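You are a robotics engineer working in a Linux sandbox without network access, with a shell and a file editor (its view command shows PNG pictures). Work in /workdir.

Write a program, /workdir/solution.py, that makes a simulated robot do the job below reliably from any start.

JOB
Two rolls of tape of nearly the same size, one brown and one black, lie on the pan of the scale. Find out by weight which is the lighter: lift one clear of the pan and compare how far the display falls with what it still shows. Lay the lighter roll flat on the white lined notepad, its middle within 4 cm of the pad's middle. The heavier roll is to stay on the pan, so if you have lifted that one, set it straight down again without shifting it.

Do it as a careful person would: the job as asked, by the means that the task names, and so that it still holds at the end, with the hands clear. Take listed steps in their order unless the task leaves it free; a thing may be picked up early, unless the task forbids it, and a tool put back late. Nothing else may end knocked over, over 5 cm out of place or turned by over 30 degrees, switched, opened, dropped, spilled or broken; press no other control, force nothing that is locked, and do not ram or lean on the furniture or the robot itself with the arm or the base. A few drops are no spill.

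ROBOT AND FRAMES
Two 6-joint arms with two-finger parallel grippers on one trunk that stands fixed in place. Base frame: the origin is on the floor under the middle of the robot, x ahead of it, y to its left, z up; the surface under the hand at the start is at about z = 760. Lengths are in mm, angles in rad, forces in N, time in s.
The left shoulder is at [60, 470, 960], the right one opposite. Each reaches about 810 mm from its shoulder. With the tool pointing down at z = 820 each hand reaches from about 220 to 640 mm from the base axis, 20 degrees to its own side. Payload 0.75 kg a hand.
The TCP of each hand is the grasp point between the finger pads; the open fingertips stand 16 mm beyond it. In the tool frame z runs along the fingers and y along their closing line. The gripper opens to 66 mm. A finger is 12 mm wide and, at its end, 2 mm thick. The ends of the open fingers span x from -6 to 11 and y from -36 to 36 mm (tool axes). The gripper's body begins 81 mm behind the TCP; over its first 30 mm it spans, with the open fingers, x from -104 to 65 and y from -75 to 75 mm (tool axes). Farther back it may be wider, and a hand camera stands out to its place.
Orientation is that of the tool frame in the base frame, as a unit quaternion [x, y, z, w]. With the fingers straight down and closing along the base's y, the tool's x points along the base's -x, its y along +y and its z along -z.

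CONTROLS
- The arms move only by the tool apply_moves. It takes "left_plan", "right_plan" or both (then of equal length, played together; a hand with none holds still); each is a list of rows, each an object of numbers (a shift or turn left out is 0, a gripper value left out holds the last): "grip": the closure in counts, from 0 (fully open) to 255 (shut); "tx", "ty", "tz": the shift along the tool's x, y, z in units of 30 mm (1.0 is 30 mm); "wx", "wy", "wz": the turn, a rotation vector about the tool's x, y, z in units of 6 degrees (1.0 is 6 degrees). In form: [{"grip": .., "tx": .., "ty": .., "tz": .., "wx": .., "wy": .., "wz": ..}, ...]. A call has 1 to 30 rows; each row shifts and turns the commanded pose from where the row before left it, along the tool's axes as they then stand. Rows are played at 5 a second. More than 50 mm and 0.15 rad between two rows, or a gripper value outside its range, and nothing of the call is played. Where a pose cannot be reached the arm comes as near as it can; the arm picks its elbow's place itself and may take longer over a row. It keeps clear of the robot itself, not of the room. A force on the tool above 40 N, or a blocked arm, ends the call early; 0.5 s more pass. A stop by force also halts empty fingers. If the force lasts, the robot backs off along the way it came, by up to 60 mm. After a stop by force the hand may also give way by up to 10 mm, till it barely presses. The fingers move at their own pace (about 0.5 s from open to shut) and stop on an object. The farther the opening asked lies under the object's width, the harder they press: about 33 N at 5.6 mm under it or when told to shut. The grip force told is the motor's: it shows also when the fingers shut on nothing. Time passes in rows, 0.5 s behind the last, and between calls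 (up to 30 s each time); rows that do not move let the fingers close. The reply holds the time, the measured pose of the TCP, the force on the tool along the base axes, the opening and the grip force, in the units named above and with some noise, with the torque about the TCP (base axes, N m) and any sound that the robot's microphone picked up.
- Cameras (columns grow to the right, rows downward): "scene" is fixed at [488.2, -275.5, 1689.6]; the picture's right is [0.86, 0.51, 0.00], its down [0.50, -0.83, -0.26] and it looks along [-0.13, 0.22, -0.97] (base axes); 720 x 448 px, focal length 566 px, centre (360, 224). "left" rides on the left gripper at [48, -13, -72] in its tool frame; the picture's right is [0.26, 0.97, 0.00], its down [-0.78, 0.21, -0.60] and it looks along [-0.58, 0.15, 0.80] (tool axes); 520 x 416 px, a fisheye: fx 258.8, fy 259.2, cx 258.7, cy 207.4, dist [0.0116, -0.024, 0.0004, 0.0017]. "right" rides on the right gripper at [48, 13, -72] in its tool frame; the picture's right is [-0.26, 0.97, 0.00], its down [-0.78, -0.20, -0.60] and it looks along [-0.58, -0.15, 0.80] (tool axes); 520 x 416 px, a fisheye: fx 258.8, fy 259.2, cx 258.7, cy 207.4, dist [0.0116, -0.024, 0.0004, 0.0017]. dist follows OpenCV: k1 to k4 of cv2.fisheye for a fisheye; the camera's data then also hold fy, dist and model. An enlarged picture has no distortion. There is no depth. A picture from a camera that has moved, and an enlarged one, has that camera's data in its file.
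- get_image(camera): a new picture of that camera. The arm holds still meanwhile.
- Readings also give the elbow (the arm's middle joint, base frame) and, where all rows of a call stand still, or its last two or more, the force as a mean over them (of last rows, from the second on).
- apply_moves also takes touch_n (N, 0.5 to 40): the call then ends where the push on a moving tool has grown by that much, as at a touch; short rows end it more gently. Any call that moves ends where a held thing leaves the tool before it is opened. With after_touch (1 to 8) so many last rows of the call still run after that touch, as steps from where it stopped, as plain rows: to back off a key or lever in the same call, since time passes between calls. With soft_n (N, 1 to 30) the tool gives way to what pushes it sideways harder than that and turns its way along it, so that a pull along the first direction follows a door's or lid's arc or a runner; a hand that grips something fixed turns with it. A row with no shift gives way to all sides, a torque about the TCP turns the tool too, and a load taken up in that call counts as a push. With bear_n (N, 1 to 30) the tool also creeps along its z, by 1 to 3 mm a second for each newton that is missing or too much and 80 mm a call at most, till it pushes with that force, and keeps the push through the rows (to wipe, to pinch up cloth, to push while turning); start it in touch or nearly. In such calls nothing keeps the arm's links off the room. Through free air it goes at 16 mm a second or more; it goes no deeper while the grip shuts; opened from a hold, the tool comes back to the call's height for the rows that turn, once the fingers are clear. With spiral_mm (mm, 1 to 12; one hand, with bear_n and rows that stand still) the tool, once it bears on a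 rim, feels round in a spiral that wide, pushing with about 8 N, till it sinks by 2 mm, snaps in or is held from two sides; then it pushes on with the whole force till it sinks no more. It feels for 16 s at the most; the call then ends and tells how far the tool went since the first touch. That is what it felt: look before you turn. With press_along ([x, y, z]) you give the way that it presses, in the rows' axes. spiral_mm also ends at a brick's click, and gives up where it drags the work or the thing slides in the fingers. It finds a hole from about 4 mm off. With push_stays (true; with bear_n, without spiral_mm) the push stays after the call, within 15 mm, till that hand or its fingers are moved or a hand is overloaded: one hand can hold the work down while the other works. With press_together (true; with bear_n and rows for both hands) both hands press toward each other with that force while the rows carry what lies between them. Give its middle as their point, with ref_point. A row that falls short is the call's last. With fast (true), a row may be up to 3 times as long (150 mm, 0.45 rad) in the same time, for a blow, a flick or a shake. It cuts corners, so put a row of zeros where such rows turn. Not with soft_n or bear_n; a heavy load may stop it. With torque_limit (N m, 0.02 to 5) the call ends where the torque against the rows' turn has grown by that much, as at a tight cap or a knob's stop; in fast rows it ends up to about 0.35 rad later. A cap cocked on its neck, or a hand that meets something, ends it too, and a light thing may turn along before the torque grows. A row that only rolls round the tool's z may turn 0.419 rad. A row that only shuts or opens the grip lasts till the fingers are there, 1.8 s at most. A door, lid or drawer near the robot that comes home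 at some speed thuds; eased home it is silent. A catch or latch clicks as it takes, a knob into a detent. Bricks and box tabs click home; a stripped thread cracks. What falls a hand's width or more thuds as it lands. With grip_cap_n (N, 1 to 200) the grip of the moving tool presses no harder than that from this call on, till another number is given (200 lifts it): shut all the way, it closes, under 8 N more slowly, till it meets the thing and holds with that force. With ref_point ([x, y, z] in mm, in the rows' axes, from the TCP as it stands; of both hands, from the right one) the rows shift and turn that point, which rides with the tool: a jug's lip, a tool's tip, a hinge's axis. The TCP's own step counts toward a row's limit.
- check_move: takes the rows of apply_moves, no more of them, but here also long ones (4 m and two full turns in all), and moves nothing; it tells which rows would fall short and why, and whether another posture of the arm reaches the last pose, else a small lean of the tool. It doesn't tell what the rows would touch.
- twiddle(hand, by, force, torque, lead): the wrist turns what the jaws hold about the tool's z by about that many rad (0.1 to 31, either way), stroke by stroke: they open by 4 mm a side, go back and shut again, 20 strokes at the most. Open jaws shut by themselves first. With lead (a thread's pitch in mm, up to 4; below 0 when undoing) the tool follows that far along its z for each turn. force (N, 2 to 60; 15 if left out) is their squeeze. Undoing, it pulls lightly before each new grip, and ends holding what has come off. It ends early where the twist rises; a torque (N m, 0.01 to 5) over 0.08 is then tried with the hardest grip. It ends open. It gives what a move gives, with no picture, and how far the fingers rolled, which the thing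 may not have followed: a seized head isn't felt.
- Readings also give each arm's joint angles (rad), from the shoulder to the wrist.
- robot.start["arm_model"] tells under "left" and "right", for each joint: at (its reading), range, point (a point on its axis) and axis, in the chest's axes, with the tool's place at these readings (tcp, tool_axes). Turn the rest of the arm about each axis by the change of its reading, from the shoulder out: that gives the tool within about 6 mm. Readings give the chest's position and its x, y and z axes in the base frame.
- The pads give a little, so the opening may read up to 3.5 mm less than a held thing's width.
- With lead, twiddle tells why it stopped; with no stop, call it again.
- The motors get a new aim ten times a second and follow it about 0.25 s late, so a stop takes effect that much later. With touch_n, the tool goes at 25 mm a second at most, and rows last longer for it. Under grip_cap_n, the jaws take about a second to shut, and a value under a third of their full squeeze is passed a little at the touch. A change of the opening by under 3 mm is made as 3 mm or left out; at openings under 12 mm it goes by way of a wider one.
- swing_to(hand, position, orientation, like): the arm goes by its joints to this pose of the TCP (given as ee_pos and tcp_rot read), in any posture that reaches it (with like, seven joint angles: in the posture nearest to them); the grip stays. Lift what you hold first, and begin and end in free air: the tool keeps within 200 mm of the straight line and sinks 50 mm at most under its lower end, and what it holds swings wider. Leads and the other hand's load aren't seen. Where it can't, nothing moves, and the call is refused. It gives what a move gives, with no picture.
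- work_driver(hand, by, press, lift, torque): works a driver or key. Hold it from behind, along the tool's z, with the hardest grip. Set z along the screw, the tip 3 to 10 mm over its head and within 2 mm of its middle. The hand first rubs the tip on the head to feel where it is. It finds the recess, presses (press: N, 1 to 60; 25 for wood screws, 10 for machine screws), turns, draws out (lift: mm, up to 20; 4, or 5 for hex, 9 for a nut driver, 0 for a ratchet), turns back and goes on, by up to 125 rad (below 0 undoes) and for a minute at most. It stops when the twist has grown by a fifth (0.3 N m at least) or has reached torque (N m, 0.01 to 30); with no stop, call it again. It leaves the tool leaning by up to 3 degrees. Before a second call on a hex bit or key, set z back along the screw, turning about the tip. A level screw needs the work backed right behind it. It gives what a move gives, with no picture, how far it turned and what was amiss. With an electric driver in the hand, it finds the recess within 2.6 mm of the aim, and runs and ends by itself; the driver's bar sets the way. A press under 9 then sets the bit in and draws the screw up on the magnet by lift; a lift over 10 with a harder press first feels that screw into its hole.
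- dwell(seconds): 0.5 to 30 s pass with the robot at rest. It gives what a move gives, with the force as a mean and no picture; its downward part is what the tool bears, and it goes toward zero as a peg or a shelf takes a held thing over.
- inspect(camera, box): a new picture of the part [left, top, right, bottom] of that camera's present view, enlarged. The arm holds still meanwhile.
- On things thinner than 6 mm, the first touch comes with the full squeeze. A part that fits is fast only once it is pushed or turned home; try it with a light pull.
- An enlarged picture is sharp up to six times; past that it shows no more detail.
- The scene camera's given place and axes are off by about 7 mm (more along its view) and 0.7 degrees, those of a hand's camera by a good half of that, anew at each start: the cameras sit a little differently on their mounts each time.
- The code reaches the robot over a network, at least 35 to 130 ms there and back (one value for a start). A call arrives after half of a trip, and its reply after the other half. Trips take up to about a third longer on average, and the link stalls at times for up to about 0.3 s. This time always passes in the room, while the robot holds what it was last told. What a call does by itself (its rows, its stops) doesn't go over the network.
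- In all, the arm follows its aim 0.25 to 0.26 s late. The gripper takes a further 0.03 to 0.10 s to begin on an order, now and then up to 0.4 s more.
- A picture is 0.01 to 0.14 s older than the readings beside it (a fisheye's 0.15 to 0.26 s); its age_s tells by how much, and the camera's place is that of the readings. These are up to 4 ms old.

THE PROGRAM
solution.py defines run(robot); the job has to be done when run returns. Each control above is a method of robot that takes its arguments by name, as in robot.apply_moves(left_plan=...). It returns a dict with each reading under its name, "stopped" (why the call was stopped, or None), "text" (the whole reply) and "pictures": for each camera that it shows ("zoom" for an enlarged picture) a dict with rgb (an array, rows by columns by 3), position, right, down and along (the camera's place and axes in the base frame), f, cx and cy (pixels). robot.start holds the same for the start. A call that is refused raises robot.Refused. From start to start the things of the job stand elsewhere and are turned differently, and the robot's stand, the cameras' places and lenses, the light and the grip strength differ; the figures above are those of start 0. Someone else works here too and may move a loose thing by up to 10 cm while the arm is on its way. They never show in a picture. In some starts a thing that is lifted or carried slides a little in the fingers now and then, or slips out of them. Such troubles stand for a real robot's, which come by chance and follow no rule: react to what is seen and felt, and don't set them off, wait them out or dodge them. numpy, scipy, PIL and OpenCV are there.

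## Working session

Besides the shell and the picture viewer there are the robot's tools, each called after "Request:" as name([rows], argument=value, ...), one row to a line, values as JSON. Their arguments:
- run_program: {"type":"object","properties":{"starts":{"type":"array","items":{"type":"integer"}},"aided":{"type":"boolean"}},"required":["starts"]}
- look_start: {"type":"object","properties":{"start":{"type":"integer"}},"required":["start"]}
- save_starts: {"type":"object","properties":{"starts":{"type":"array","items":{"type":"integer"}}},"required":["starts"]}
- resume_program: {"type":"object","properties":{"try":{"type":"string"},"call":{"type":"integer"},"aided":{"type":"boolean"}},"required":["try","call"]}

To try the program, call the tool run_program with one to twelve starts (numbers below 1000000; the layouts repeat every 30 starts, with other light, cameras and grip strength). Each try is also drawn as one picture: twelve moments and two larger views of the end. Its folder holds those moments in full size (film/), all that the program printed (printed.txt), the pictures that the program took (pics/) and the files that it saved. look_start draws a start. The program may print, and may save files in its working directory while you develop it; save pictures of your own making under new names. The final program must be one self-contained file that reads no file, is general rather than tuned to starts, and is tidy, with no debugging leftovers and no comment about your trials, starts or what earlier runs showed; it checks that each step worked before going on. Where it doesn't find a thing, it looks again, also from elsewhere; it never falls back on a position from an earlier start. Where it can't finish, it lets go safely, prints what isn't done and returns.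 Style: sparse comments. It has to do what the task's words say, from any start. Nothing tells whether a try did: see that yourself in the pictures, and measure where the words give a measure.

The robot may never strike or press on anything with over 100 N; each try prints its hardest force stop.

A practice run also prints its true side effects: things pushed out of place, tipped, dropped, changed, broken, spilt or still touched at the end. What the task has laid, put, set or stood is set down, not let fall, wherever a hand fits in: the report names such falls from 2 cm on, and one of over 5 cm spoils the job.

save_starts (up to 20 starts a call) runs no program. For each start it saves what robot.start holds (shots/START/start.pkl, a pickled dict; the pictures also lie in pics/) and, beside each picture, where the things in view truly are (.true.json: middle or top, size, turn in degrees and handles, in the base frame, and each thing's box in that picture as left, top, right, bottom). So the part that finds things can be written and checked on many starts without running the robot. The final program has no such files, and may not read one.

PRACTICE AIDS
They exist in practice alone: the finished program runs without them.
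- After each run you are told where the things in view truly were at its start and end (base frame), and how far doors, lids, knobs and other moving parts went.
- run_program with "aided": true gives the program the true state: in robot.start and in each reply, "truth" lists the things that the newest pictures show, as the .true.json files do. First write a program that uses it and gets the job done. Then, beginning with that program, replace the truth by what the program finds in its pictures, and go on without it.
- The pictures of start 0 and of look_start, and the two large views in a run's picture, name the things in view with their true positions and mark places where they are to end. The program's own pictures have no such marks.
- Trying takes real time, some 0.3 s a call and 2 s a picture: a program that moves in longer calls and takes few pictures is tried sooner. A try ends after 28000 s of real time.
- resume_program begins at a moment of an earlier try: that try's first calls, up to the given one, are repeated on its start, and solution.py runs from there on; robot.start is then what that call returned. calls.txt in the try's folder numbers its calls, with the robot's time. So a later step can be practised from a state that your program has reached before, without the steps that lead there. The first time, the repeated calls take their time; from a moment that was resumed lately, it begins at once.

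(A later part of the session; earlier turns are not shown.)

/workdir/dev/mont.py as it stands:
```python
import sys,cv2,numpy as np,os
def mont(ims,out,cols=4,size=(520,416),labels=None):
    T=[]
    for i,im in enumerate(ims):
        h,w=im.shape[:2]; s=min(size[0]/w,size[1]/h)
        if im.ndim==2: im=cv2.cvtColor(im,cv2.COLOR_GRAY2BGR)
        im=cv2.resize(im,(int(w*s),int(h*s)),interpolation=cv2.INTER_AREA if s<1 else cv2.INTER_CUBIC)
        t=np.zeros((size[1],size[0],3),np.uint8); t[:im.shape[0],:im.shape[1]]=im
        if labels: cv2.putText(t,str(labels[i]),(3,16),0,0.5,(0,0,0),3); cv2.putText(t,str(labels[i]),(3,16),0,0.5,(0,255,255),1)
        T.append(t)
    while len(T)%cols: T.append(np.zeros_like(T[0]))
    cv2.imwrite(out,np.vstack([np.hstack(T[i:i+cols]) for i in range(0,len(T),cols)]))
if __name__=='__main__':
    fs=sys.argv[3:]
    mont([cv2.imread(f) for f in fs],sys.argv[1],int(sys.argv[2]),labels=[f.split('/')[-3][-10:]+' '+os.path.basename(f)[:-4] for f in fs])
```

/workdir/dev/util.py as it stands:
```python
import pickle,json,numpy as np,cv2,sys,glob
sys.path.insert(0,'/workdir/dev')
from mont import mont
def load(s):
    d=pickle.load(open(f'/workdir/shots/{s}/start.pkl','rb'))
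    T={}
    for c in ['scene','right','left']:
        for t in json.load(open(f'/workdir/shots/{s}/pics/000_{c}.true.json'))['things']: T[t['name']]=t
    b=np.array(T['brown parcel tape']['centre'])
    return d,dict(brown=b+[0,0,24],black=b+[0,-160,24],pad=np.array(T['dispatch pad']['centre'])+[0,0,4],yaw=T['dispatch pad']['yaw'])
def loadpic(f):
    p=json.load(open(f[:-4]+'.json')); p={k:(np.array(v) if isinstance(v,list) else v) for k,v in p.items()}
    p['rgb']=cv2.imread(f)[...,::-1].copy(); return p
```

View /workdir/dev/a.png

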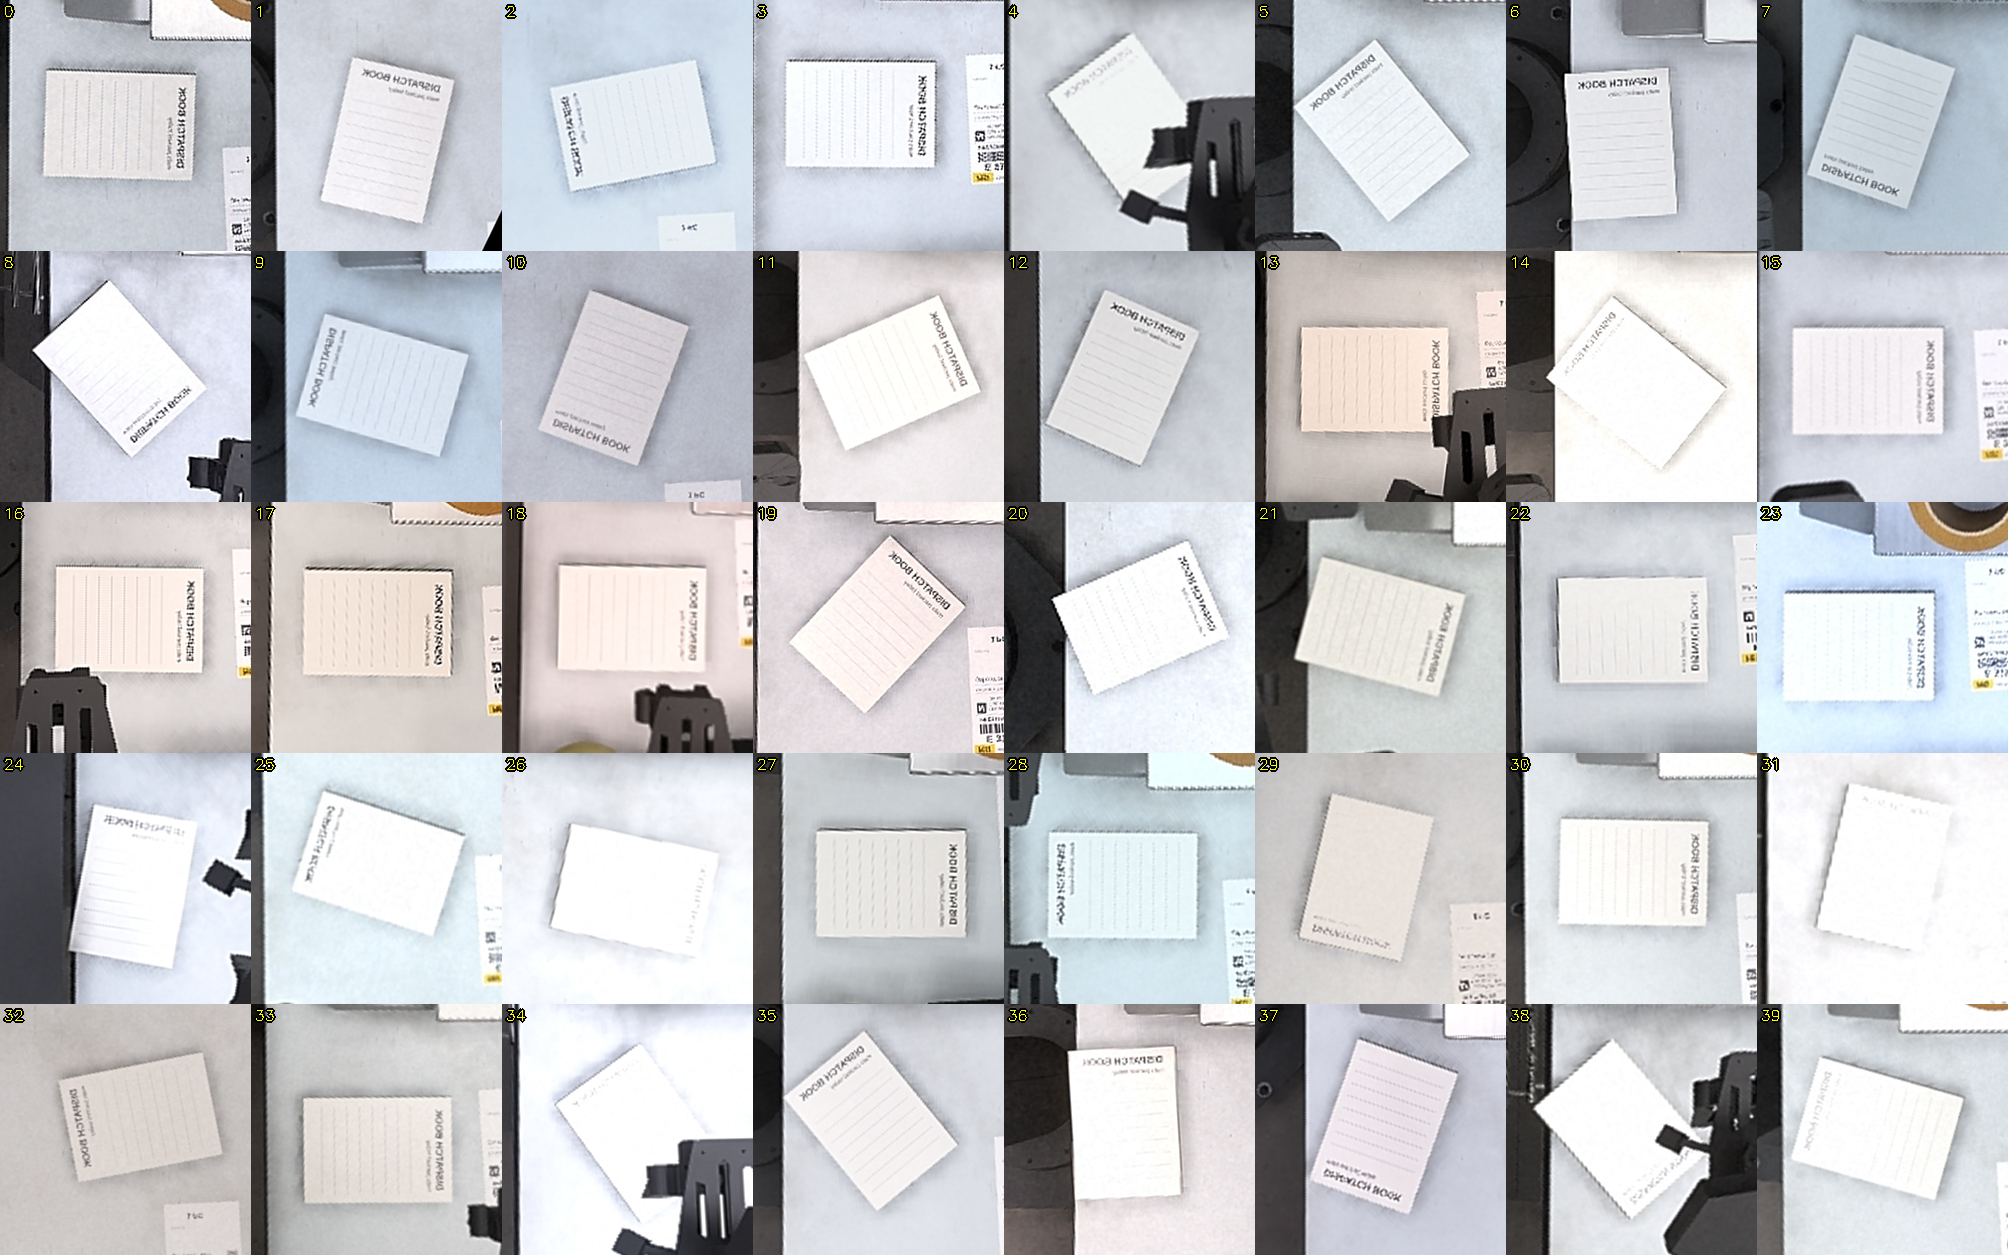

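View /workdir/dev/b.png

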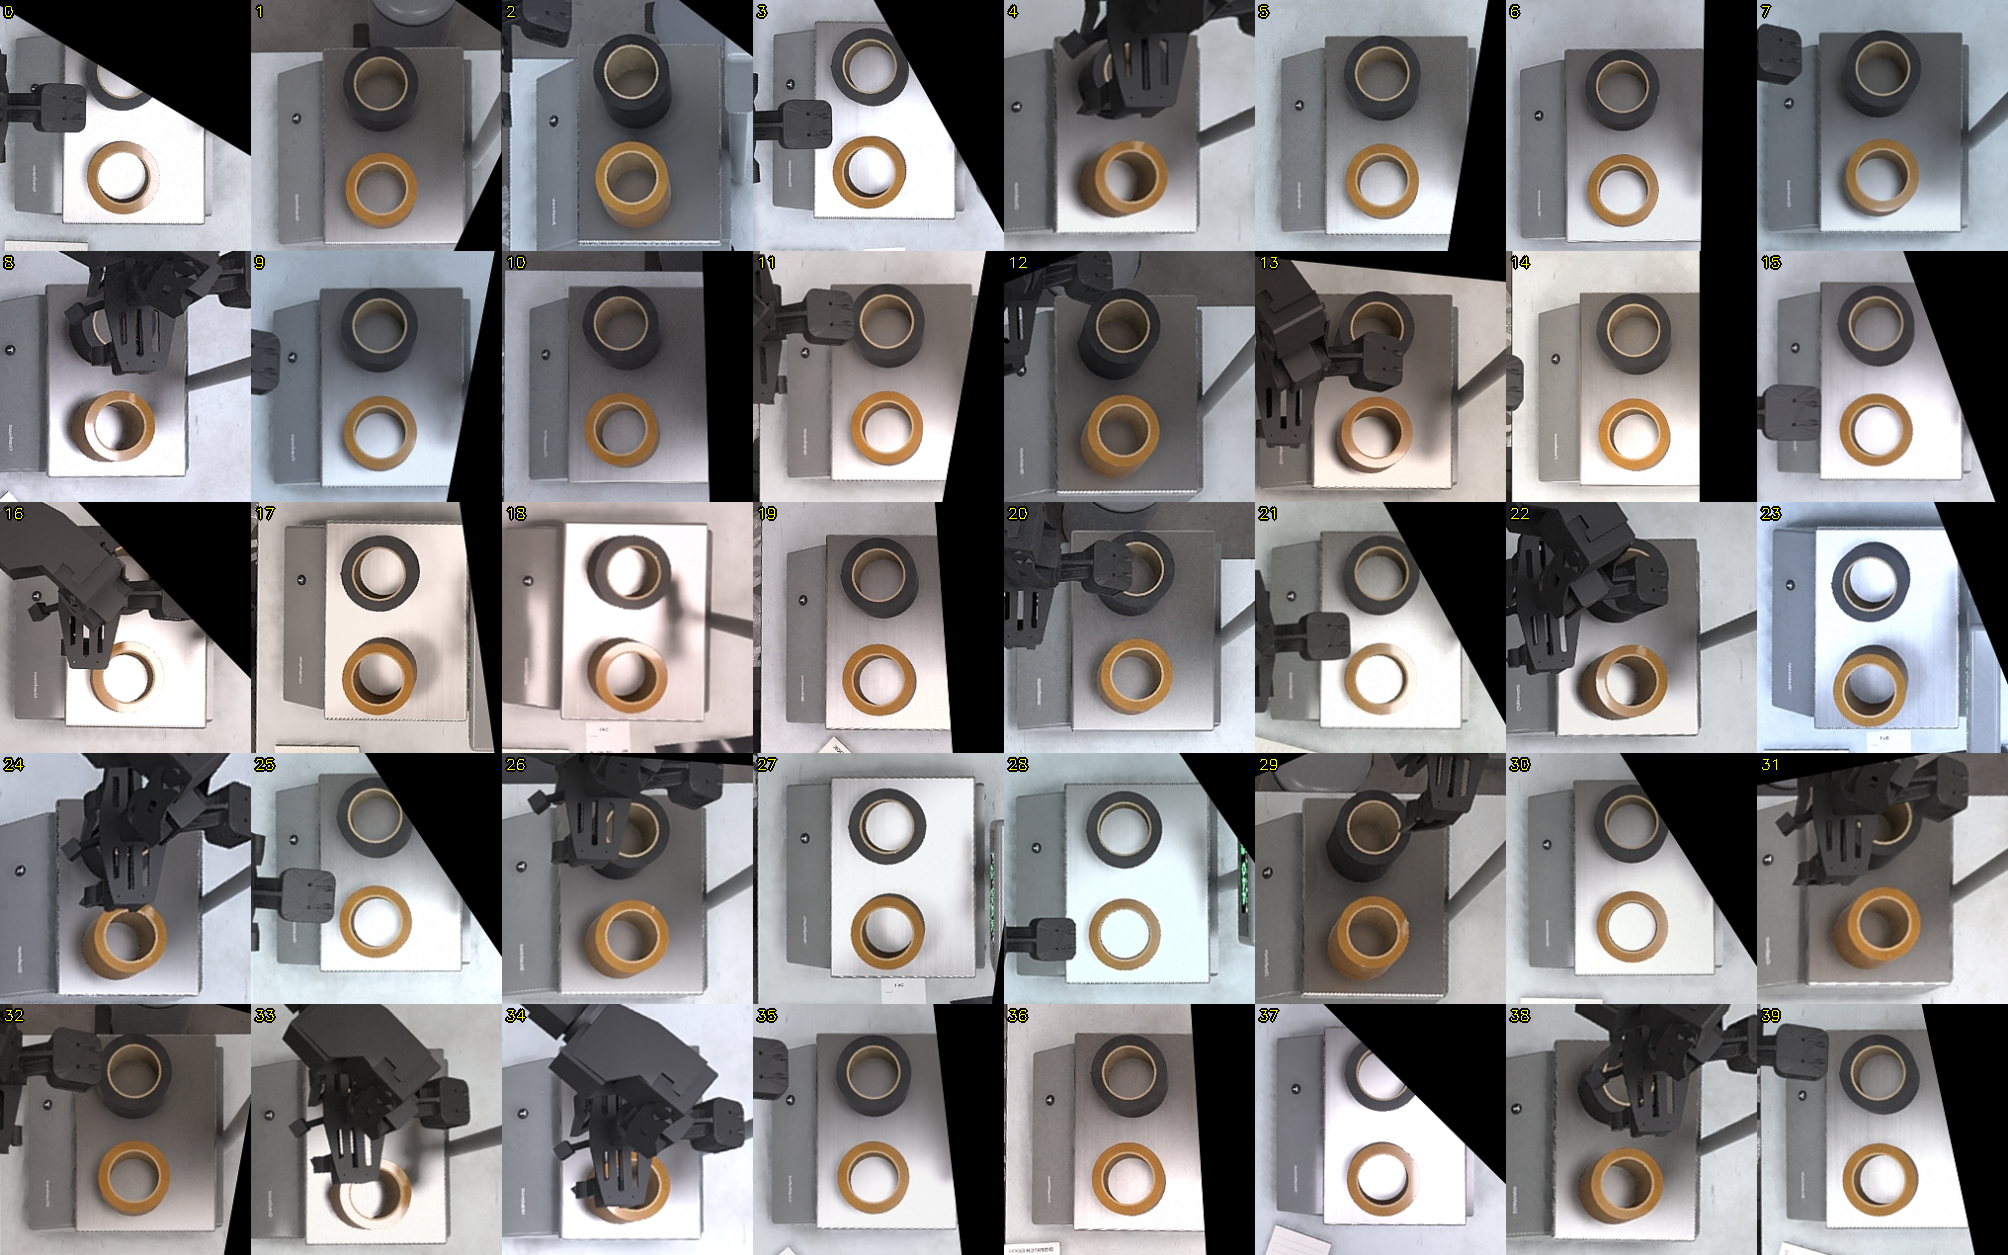

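```bash
cd /workdir; cat > dev/p0_head.py <<'E'
"""Weigh two rolls of tape against each other and lay the lighter one on the notepad.

The right hand takes a roll by its wall; the left hand's camera reads the display.
Lengths are in mm, angles in rad. A roll's place is the middle of its top face.
"""
from collections import namedtuple

import cv2
import numpy as np
from scipy.ndimage import maximum_filter
from scipy.spatial.transform import Rotation

UP = np.array([0.0, 0.0, 1.0])
TABLE_Z, PAD_Z, PAN_Z = 760.0, 768.0, 865.0
PAD_HALF = np.array([74.0, 52.5])
ROLL_HEIGHT, BORE, CORE = 48.0, 38.0, 41.0
RADIUS = {"brown": 54.3, "black": 57.5}
BENCH = ((200.0, 760.0), (-700.0, 330.0))

Sighting = namedtuple("Sighting", "place axes support")


class Unfinished(Exception):
    pass


def unit(v):
    return v / (np.linalg.norm(v, axis=-1, keepdims=True) + 1e-9)


def turn(rotvec):
    return cv2.Rodrigues(np.asarray(rotvec, float))[0]


def rotvec(matrix):
    return Rotation.from_matrix(matrix).as_rotvec()


def heading(yaw):
    return np.array([np.cos(yaw), np.sin(yaw), 0.0])


def bearing(v):
    return np.arctan2(v[1], v[0])


def apart(a, b):
    return np.hypot(*(a - b)[:2])


def tool_axes(yaw, lean):
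    """Fingers down, leaning by `lean` toward `yaw`, closing level and across it."""
    return turn(UP * yaw) @ turn([0, np.pi - lean, 0])


E
cat > dev/p1_vision.py <<'E'
class View:
    """A picture with its camera; `marks` holds log brightness and warmth of colour."""

    def __init__(self, picture):
        self.data = picture
        self.position = np.array(picture["position"], float)
        self.axes = Rotation.from_matrix(
            np.array([picture[k] for k in ("right", "down", "along")]).T).as_matrix()
        self.fisheye = picture.get("model") == "fisheye"
        rgb = picture["rgb"].astype(np.float32)
        grey = rgb.mean(2)
        unclipped = rgb.max(2) < 250
        white = rgb[unclipped & (grey >= np.percentile(grey[unclipped], 75))].mean(0)
        self.white = np.percentile(grey, 90)
        self.rgb = rgb * (white.mean() / white)
        warmth = 3 * (self.rgb[..., 0] - self.rgb[..., 2]) / (self.rgb.sum(2) + 60)
        self.marks = cv2.GaussianBlur(np.dstack([np.log(grey + 20), warmth]), (0, 0), 0.7)

    def project(self, points):
        x, y, z = np.moveaxis((points - self.position) @ self.axes, -1, 0)
        if self.fisheye:
            r = np.hypot(x, y) + 1e-9
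            t = np.arctan2(r, z)
            gain = t * np.polyval([*self.data["dist"][::-1], 1], t * t) / r
            gain = np.where(t < 1.0, gain, 1e3)
        else:
            gain = 1 / np.maximum(z, 1e-3)
        return np.stack([self.data["cx"] + self.data["f"] * x * gain,
                         self.data["cy"] + self.data.get("fy", self.data["f"]) * y * gain], -1)

    def ray(self, pixel):
        xy = (np.asarray(pixel) - (self.data["cx"], self.data["cy"])) / self.data["f"]
        if self.fisheye:
            t = np.linspace(0, 1.3, 200)
            bent = t * np.polyval([*self.data["dist"][::-1], 1], t * t)
            xy = unit(xy) * np.tan(np.interp(np.linalg.norm(xy), bent, t))
        return self.axes @ unit(np.append(xy, 1))

    def inside(self, pixels):
        return ((pixels > 1) & (pixels < np.array(self.rgb.shape[1::-1]) - 2)).all(-1)

    @staticmethod
    def sample(image, pixels):
        grid = np.clip(pixels, -1, 5000).astype(np.float32)
        return cv2.remap(image, grid, None, cv2.INTER_LINEAR, borderMode=cv2.BORDER_REPLICATE)


def fit_outline(view, outline, place, axes, spans, give):
    """Fit a thing's edges to the picture and return a Sighting.

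    outline(place, axes) gives points, their tangents, the way inward and the change of
    the marks to expect that way. `spans` are the search widths in mm, wide to narrow;
    `give` is how far the height and the tilt may be expected to be off.
    """
    height, upright = place[2], axes[:, 2]
    for span in spans:
        points, tangents, inward, expected = outline(place, axes)
        pixels = view.project(points)
        normals = unit(view.project(points + tangents) - pixels)[:, ::-1] * (1, -1)
        normals *= np.sign(((view.project(points + inward) - pixels) * normals).sum(1))[:, None]
        per_mm = view.data["f"] / np.linalg.norm(place - view.position)
        reach = max(span * per_mm, 2.0)
        steps = np.linspace(-reach, reach, 41)
        line = pixels[:, None] + steps[:, None] * normals[:, None]
        across = max(1.0, 0.7 * per_mm) * normals[:, None]
        change = view.sample(view.marks, line + across) - view.sample(view.marks, line - across)
        answer = (change * expected[:, None]).sum(2)
        peak = (answer == maximum_filter(answer, (1, 5))) & (np.abs(steps) < reach)
        answer = np.where(peak, np.clip(answer, 0, None), 0)
        best = (np.sqrt(answer) * np.exp(-0.5 * (steps / reach) ** 2)).argmax(1)
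        strength = np.minimum(answer[np.arange(len(best)), best] / 0.12, 1) * view.inside(pixels)
        found = steps[best]

        def moved(delta):
            return place + delta[:3] + (points - place) @ turn(delta[3:]).T

        slopes = np.stack([((view.project(moved(d)) - pixels) * normals).sum(1) / d.sum()
                           for d in np.diag([0.1] * 3 + [1e-3] * 3)], 1)
        slopes = np.clip(slopes, -1e3, 1e3)
        firmness = np.array([1 / 60, 1 / 60, 1 / give[0], 1 / give[1], 1 / give[1], 3])
        offset = np.r_[0, 0, height - place[2], np.cross(axes[:, 2], upright)[:2], 0]
        delta = np.zeros(6)
        for width in np.geomspace(reach, max(0.8, reach / 5), 6):
            weights = strength / (1 + ((found - slopes @ delta) / width) ** 2) ** 2 / width ** 2 / 6
            delta = np.linalg.solve(slopes.T * weights @ slopes + np.diag(firmness ** 2),
                                    slopes.T * weights @ found + firmness ** 2 * offset)
        place, axes = place + delta[:3], turn(delta[3:]) @ axes
    close = np.abs(found - slopes @ delta) < max(1.0, 1.2 * per_mm)
    return Sighting(place, axes, float((strength * close).mean()))


def roll_outline(name, eye):
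    radius = RADIUS[name]
    body = (0, 1) if name == "brown" else (-1, 0)

    def outline(place, axes):
        up = axes[:, 2]
        above = (eye - place) @ up
        aside = eye - place - above * up
        front, reach = unit(aside), np.linalg.norm(aside)
        left = np.cross(up, front)
        angle = np.arange(48)[:, None] * np.pi / 24
        out = np.cos(angle) * front + np.sin(angle) * left
        along = np.cross(up, out)
        near = np.cos(angle[:, 0]) * reach > radius
        every = np.ones_like(near)
        depth = ROLL_HEIGHT / max(above, 1)
        floor_behind = np.linalg.norm(BORE * out + (BORE * out - aside) * depth, axis=1) < BORE
        foot_seen = np.linalg.norm(BORE * out + aside * depth, axis=1) < (BORE - 2) * (1 + depth)
        circles = [(radius, 0, ~near, body), (radius, ROLL_HEIGHT, near, body),
                   (CORE, 0, every, (1, -1) if name == "brown" else (1, 0)),
                   (BORE, 0, floor_behind, (0, -1)), (BORE, 0, ~floor_behind, (-1, 0)),
                   (BORE, ROLL_HEIGHT, foot_seen, (0, -1))]
        parts = [(place + r * out[k] - drop * up, along[k], -out[k], np.tile(e, (k.sum(), 1)))
                 for r, drop, k, e in circles]
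        if reach > 1.5 * radius:
            drops = np.linspace(6, ROLL_HEIGHT - 6, 5)[:, None]
            for side in (-1, 1):
                limb = radius / reach * front + side * np.sqrt(1 - (radius / reach) ** 2) * left
                parts.append((place + radius * limb - drops * up,
                              *(np.tile(v, (5, 1)) for v in (up, -limb, body))))
        return [np.concatenate(column) for column in zip(*parts)]

    return outline


def tape_colour(view, name):
    """How much each pixel looks like that tape, from 0 to 1."""
    red, green, blue = np.moveaxis(cv2.blur(view.rgb, (3, 3)), -1, 0)
    if name == "black":
        dark = np.clip((0.62 - green / view.white) / 0.15, 0, 1)
        return dark * np.clip((0.4 - np.abs(view.marks[..., 1])) / 0.2, 0, 1)
    hue = (green - blue) / np.maximum(red - blue, 1)
    orange = np.clip((0.3 - np.abs(hue - 0.5)) / 0.1, 0, 1)
    return orange * np.clip((view.marks[..., 1] - 0.15) / 0.35, 0, 1)


def grid_peaks(score, count):
    rows, columns = np.nonzero((score == maximum_filter(score, 5)) & (score > 0))
    order = np.argsort(-score[rows, columns])[:count]
    return zip(rows[order], columns[order])


def search_grid(near, within, z, pitch):
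    limits = BENCH if near is None else [(c - within, c + within) for c in near[:2]]
    x, y = np.meshgrid(*(np.arange(a, b, pitch) for a, b in limits))
    return np.dstack([x, y, np.full_like(x, z)])


def roll_verdict(view, name, sighting, colour):
    """The sighting if its top has the tape's colour and its edges are there, else None."""
    ring = np.array([heading(a) for a in np.arange(32) * np.pi / 16]) @ sighting.axes.T
    pixels = view.project(sighting.place + ring * (CORE + RADIUS[name]) / 2)
    share = (view.sample(colour, pixels[None])[0] * view.inside(pixels)).mean()
    return sighting if share > 0.3 and sighting.support > 0.4 else None


def find_roll(view, name, floor, near=None, within=140):
    """Look for a roll lying flat on a surface at height `floor`."""
    colour = tape_colour(view, name).astype(np.float32)
    grid = search_grid(near, within, floor + ROLL_HEIGHT, 5.0)
    centres = grid.reshape(-1, 1, 3)
    out = np.array([heading(a) for a in np.arange(20) * np.pi / 10])
    radius = RADIUS[name]
    near_side = ((view.position - centres) * out).sum(2) > radius

    def look(image, r, drop=0.0):
        pixels = view.project(centres + r * out - np.multiply.outer(drop, UP))
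        return view.sample(image, pixels), view.inside(pixels)

    top, seen = look(colour, (CORE + radius) / 2)
    face = look(view.marks, (CORE + radius) / 2)[0]
    around = look(view.marks, radius + 8, near_side * ROLL_HEIGHT)[0]
    hole = look(view.marks, BORE - 4)[0]
    outer = (face - around)[..., 1] if name == "brown" else (around - face)[..., 0]
    inner = np.abs(hole - face).sum(2) if name == "brown" else (hole - face).sum(2)
    score = (seen * (0.3 + top) * np.clip(outer / 0.4, 0, 1)).mean(1) \
        * (seen * (0.3 + top) * np.clip(inner / 0.4, 0, 1)).mean(1)
    give = (25, 0.09) if view.fisheye else (8, 0.012)
    outline = roll_outline(name, view.position)
    fits = [fit_outline(view, outline, grid[k], np.eye(3), (12, 9, 6, 4, 3, 2, 2), give)
            for k in grid_peaks(score.reshape(grid.shape[:2]), 5)]
    fits = [f for f in fits if roll_verdict(view, name, f, colour)]
    return max(fits, key=lambda f: f.support, default=None)


E
cat > dev/draw.py <<'E'
import numpy as np,cv2
def overlay(view,pts,im=None,col=(0,255,0),s=2):
    if im is None: im=cv2.resize(view.data['rgb'][...,::-1],None,fx=s,fy=s,interpolation=cv2.INTER_CUBIC)
    for u,v in view.project(pts):
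        if abs(u)<2000 and abs(v)<2000: cv2.circle(im,(int(round((u+.5)*s-.5)),int(round((v+.5)*s-.5))),1,col,-1)
    return im
E
cat > dev/t2.py <<'E'
from util import *
from draw import overlay
import time
exec(open('dev/p0_head.py').read()+open('dev/p1_vision.py').read())
np.set_printoptions(precision=1,suppress=True)
A=[]
for s in range(40):
    d,T=load(s); o=f'{s:2d}'
    for cam in ['scene','right']:
        v=View(d['pictures'][cam]); im=None
        for n in RADIUS:
            t=time.process_time(); f=find_roll(v,n,PAN_Z); t=time.process_time()-t
            o+=f" | {n} "+(f"{f.place-T[n]} {np.degrees(f.axes[:2,2])} {f.support:.2f}" if f else 'none')
            if f: im=overlay(v,roll_outline(n,v.position)(f.place,f.axes)[0],im)
        if cam=='right' and im is not None: A.append(im[200:700,280:900])
    print(o, f'{t:.1f}')
mont(A[:12],'dev/a.png',4,(500,403))
E
python3 dev/t2.py
```

```text
 0 | brown [-3.6 -1.1  6.4] [-0.1 -0.1] 0.67 | black none | brown none | black [ 7.3 -1.1 -9. ] [-1.1 -0.8] 0.87 0.3
 1 | brown [ 7.2 15.1 -1.3] [-0.1  0. ] 0.86 | black [ 6.3 15.  -3.6] [-0.1  0. ] 0.77 | brown [-6.8  0.4 -3. ] [-0.3 -0. ] 0.91 | black [-6.4 -0.5 -2.5] [0.2 0.6] 0.88 0.3
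 2 | brown [6.4 1.1 3.7] [0.1 0.1] 0.85 | black [ 5.8 -0.5  1. ] [0.1 0.1] 0.79 | brown [ -3.4  -6.4 -14.6] [0.6 1.4] 0.72 | black [ -3.7  -7.3 -12.4] [1.  2.1] 0.53 0.3
 3 | brown [-14.6  -8.9   2.3] [0.2 0. ] 0.88 | black [-13.4  -9.6   3.6] [0.1 0.2] 0.94 | brown [11.1 -0.8 -3.5] [-4.1  1.3] 0.62 | black [13.5 -1.1  2.5] [-3.2  2. ] 0.74 0.3
 4 | brown [ 2.3 -2.9  0.6] [-0.   0.2] 0.89 | black none | brown [ -8.5 -19.6 -16.5] [-0.2  1.3] 0.79 | black [-10.2 -21.1  -7.6] [0.5 2.4] 0.80 0.3
 5 | brown [2.8 3.3 4.9] [0.  0.2] 0.86 | black [2.8 2.9 5.2] [-0.  -0.1] 0.90 | brown [-14.   -6.2 -19.4] [0.  0.2] 0.79 | black [-10.3  -8.4 -19.5] [1.5 0.7] 0.57 0.3
 6 | brown [-12.8  17.2  -6. ] [0.1 0.1] 0.85 | black [-14.2  17.3 -11.5] [ 0.1 -0.2] 0.86 | brown [7.4 5.2 6.3] [-3.2 -0.7] 0.81 | black [7.2 3.2 6. ] [-3.3  0. ] 0.78 0.3
 7 | brown [-0.8 -3.6  5.1] [-0.1  0.2] 0.86 | black [-0.4 -5.1  4.6] [0.  0.1] 0.87 | brown [5.  2.4 4.5] [-1.7 -0.3] 0.77 | black [6.8 0.9 5.1] [-2.   0.4] 0.85 0.3
 8 | brown [-5.1 -5.8 -7.3] [0.1 0. ] 0.82 | black none | brown [-18.2 -11.9 -21.2] [ 4.4 -0.4] 0.53 | black [-13.5 -12.9 -22.4] [ 5.1 -0.3] 0.88 0.3
 9 | brown [5.7 4.5 2.4] [-0.1  0.2] 0.81 | black [4.6 4.6 5.1] [-0.1 -0.1] 0.90 | brown [ 5.5 -2.7  2.7] [-2.8  0. ] 0.88 | black [-3.3 -3.6  3.9] [-1.9  0.6] 0.63 0.3
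10 | brown [-10.4  -0.3   2.4] [0.2 0.1] 0.86 | black [-10.1  -0.3   1.2] [ 0.1 -0.1] 0.80 | brown [-10.4 -10.1  -8.1] [-0.6  1.1] 0.81 | black [ -8.9 -11.8  -7.3] [1.  1.8] 0.49 0.3
11 | brown [12.6 -3.4  0.3] [-0.   0.2] 0.86 | black [12.6 -3.7  0. ] [-0.1  0.1] 0.81 | brown [-9.5  6.5  1.8] [ 0.2 -1.4] 0.53 | black [-1.7  6.2 -2.5] [ 0.9 -1.3] 0.85 0.3
12 | brown [-9.   1.5 -0.8] [-0.   0.1] 0.86 | black [-9.2  0.8 -4.1] [-0.  0.] 0.79 | brown [  3.4 -10.    0.1] [-1.1  2.8] 0.83 | black [  8.4 -11.5   9.4] [-1.   3.7] 0.75 0.3
13 | brown [-5.4  4.4 -3. ] [ 0.2 -0. ] 0.80 | black [-4.7  5.9 -3.5] [ 0.1 -0. ] 0.66 | brown [ 5.   4.3 -5.9] [-3.1  0.3] 0.82 | black [ 4.6  3.6 -4.8] [-0.8  1.2] 0.45 0.3
14 | brown [ 2.8  6.4 -7.5] [0.2 0. ] 0.88 | black [  2.1   6.6 -10.3] [ 0.  -0.2] 0.85 | brown [  7.1 -14.6  -3.2] [-1.6  2.6] 0.84 | black [ 10.4 -16.3   4.1] [-1.2  3.5] 0.49 0.3
15 | brown [-10.2   0.7   1.9] [0.2 0.1] 0.79 | black [-9.9 -0.1  2.5] [0.2 0.1] 0.97 | brown [-6.4 -4.6 -7.9] [-0.1  0.6] 0.87 | black [-7.5 -5.4 -6.7] [0.5 0.9] 0.47 0.3
16 | brown none | black none | brown [-10.   -1.2  -2.3] [ 2.3 -2.1] 0.67 | black [-11.8  -2.3  -6.8] [ 2.4 -0.9] 0.72 0.3
17 | brown [ 2.4 -2.4  2.3] [-0.1  0.1] 0.88 | black [ 3.3 -1.5 -0.2] [-0.2  0.1] 0.99 | brown none | black none 0.3
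18 | brown [ 7.5 -3.6 -2.4] [-0.1 -0. ] 0.81 | black [10.3 -3.3 -3.1] [-0.1  0.1] 0.93 | brown none | black none 0.3
19 | brown [-1.2 -0.7 -3. ] [0.1 0.1] 0.88 | black [-0.8 -1.2 -5.1] [-0.  0.] 0.95 | brown [ 8.5 -1.9  7. ] [-3.6  2.3] 0.87 | black [13.4 -3.1 15.1] [-3.9  2.5] 0.90 0.3
20 | brown [10.6 -8.5  1.6] [-0.   0.1] 0.84 | black [11.2 -9.3 -0.6] [-0.   0.1] 0.65 | brown [-1.2 -7.8 -3.1] [-1.7  0.3] 0.77 | black [-4.4 -8.8  0.3] [0.1 1. ] 0.75 0.3
21 | brown [ 1.6 -2.   1.9] [-0.1  0. ] 0.57 | black [ 1.6 -2.6 -0. ] [-0.   0.1] 0.92 | brown [-6.6  4.7 -6. ] [-0.6 -0.3] 0.79 | black [ 0.7  3.2 -6.1] [0.8 0.3] 0.72 0.3
22 | brown [-0.4  1.1  0.9] [0.1 0. ] 0.88 | black none | brown [18.5  1.3 -7. ] [-2.2  1.6] 0.73 | black [24.4 -0.7  1.8] [-2.8  2.1] 0.71 0.3
23 | brown [-20.   15.7   0.8] [ 0.2 -0.3] 0.80 | black [-19.6  14.2  -0.3] [ 0.1 -0.1] 0.78 | brown none | black none 0.3
24 | brown [6.9 7.9 0.8] [-0.   0.1] 0.83 | black none | brown [-3.   7.8 -9.8] [-1.7 -0.6] 0.84 | black [ -1.6   6.8 -11.5] [-0.3  0.1] 0.54 0.3
25 | brown [ -1.5 -14.4   2.3] [0.1 0.1] 0.87 | black [ -2.1 -15.4   2.9] [-0.1  0.1] 0.79 | brown [ -3.7  -5.  -10.3] [ 0.3 -1.2] 0.74 | black [-15.7  -5.4 -14.5] [ 1.4 -1.1] 0.65 0.3
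26 | brown [4.8 8.5 4.8] [-0.1  0. ] 0.87 | black [5.8 7.2 1.1] [-0.1  0. ] 0.62 | brown [ 6.6 -9.1 -7. ] [-3.2 -0.9] 0.54 | black [  0.2 -10.7  -5.7] [-1.8  0.6] 0.72 0.3
27 | brown [12.8  3.5  1.6] [ 0.1 -0.1] 0.81 | black [12.9  0.8  5. ] [0.1 0. ] 0.95 | brown none | black none 0.2
28 | brown [-6.9  5.6 -1. ] [-0.  -0.1] 0.75 | black [-8.1  4.  -0.1] [-0.   0.1] 0.96 | brown [12.2  7.6  7.6] [-2.7  0.4] 0.62 | black [13.1  4.6  3.1] [-4.4  0.2] 0.52 0.2
29 | brown [-11.8   1.1   0.1] [-0.   0.1] 0.82 | black [-8.9  0.  -3.5] [0.1 0. ] 0.74 | brown [ 5.8 13.4  4.5] [-3.  -2.5] 0.61 | black [-5.  13.5 -5.4] [-1.4 -2.5] 0.71 0.2
30 | brown [ 1.2 -6.6 -0.1] [-0.  -0.1] 0.90 | black [ 0.  -6.8 -3.3] [0.1 0.1] 0.88 | brown [ 1.3  3.4 -5. ] [-1.3 -1.2] 0.87 | black [-1.   1.9 -6.8] [-0.9 -0.2] 0.87 0.3
31 | brown [  1.1 -11.4   1.9] [-0.1  0.2] 0.85 | black none | brown [-4.5 -1.7 -7.5] [-0.8 -0.2] 0.76 | black [ -3.2  -4.3 -10.5] [0.1 0.2] 0.58 0.3
32 | brown [ 13.2 -10.   -2.8] [-0.1  0.3] 0.85 | black [13.3 -9.8 -2.9] [-0.1  0.1] 0.76 | brown [-7.3 -8.3 -7.8] [1.  0.1] 0.82 | black [-8.  -9.4 -7. ] [2.1 0.7] 0.68 0.3
33 | brown none | black none | brown none | black [15.5  1.9 -0.9] [-3.7  1.6] 0.68 0.3
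34 | brown [11.9  3.5 -3.2] [0. 0.] 0.58 | black none | brown [ -3.6 -10.3   1.6] [-0.3  2.4] 0.89 | black [ -3.6 -11.    8.4] [0.9 2.5] 0.42 0.3
35 | brown [-7.9 -8.1 -2.9] [0.1 0.3] 0.87 | black [-7.7 -8.2 -3.9] [0.  0.1] 0.90 | brown [ -5.6   0.3 -16.2] [ 0.  -0.9] 0.57 | black [ -4.2  -1.6 -17.8] [ 1.  -0.4] 0.85 0.3
36 | brown [-2.  -5.4  2.2] [0.1 0.1] 0.90 | black [-0.5 -6.   2.1] [-0.  0.] 0.88 | brown [9.5 3.9 4.3] [-2.4  0.1] 0.86 | black [10.7  1.9  3.9] [-2.4  0.2] 0.87 0.3
37 | brown [ 4.1 -3.2  2.3] [-0.  -0.1] 0.72 | black [ 4.  -5.6  2.9] [-0.   0.1] 0.48 | brown [11.6  8.   2.3] [-2.5 -0. ] 0.88 | black [12.3  6.5  4.1] [-1.9  0.3] 0.88 0.3
38 | brown [-6.4  1.5 -1.3] [0.1 0.1] 0.97 | black none | brown [-20.3 -11.9 -24. ] [ 2.3 -0.3] 0.59 | black [-14.5 -13.9 -24. ] [3.1 0.9] 0.67 0.3
39 | brown [-5.  -3.8  4.8] [0.3 0. ] 0.80 | black [-5.5 -5.1  6.9] [0.  0.1] 0.96 | brown none | black [10.1 -7.5 -0.2] [-2.3  1.2] 0.94 0.3
```

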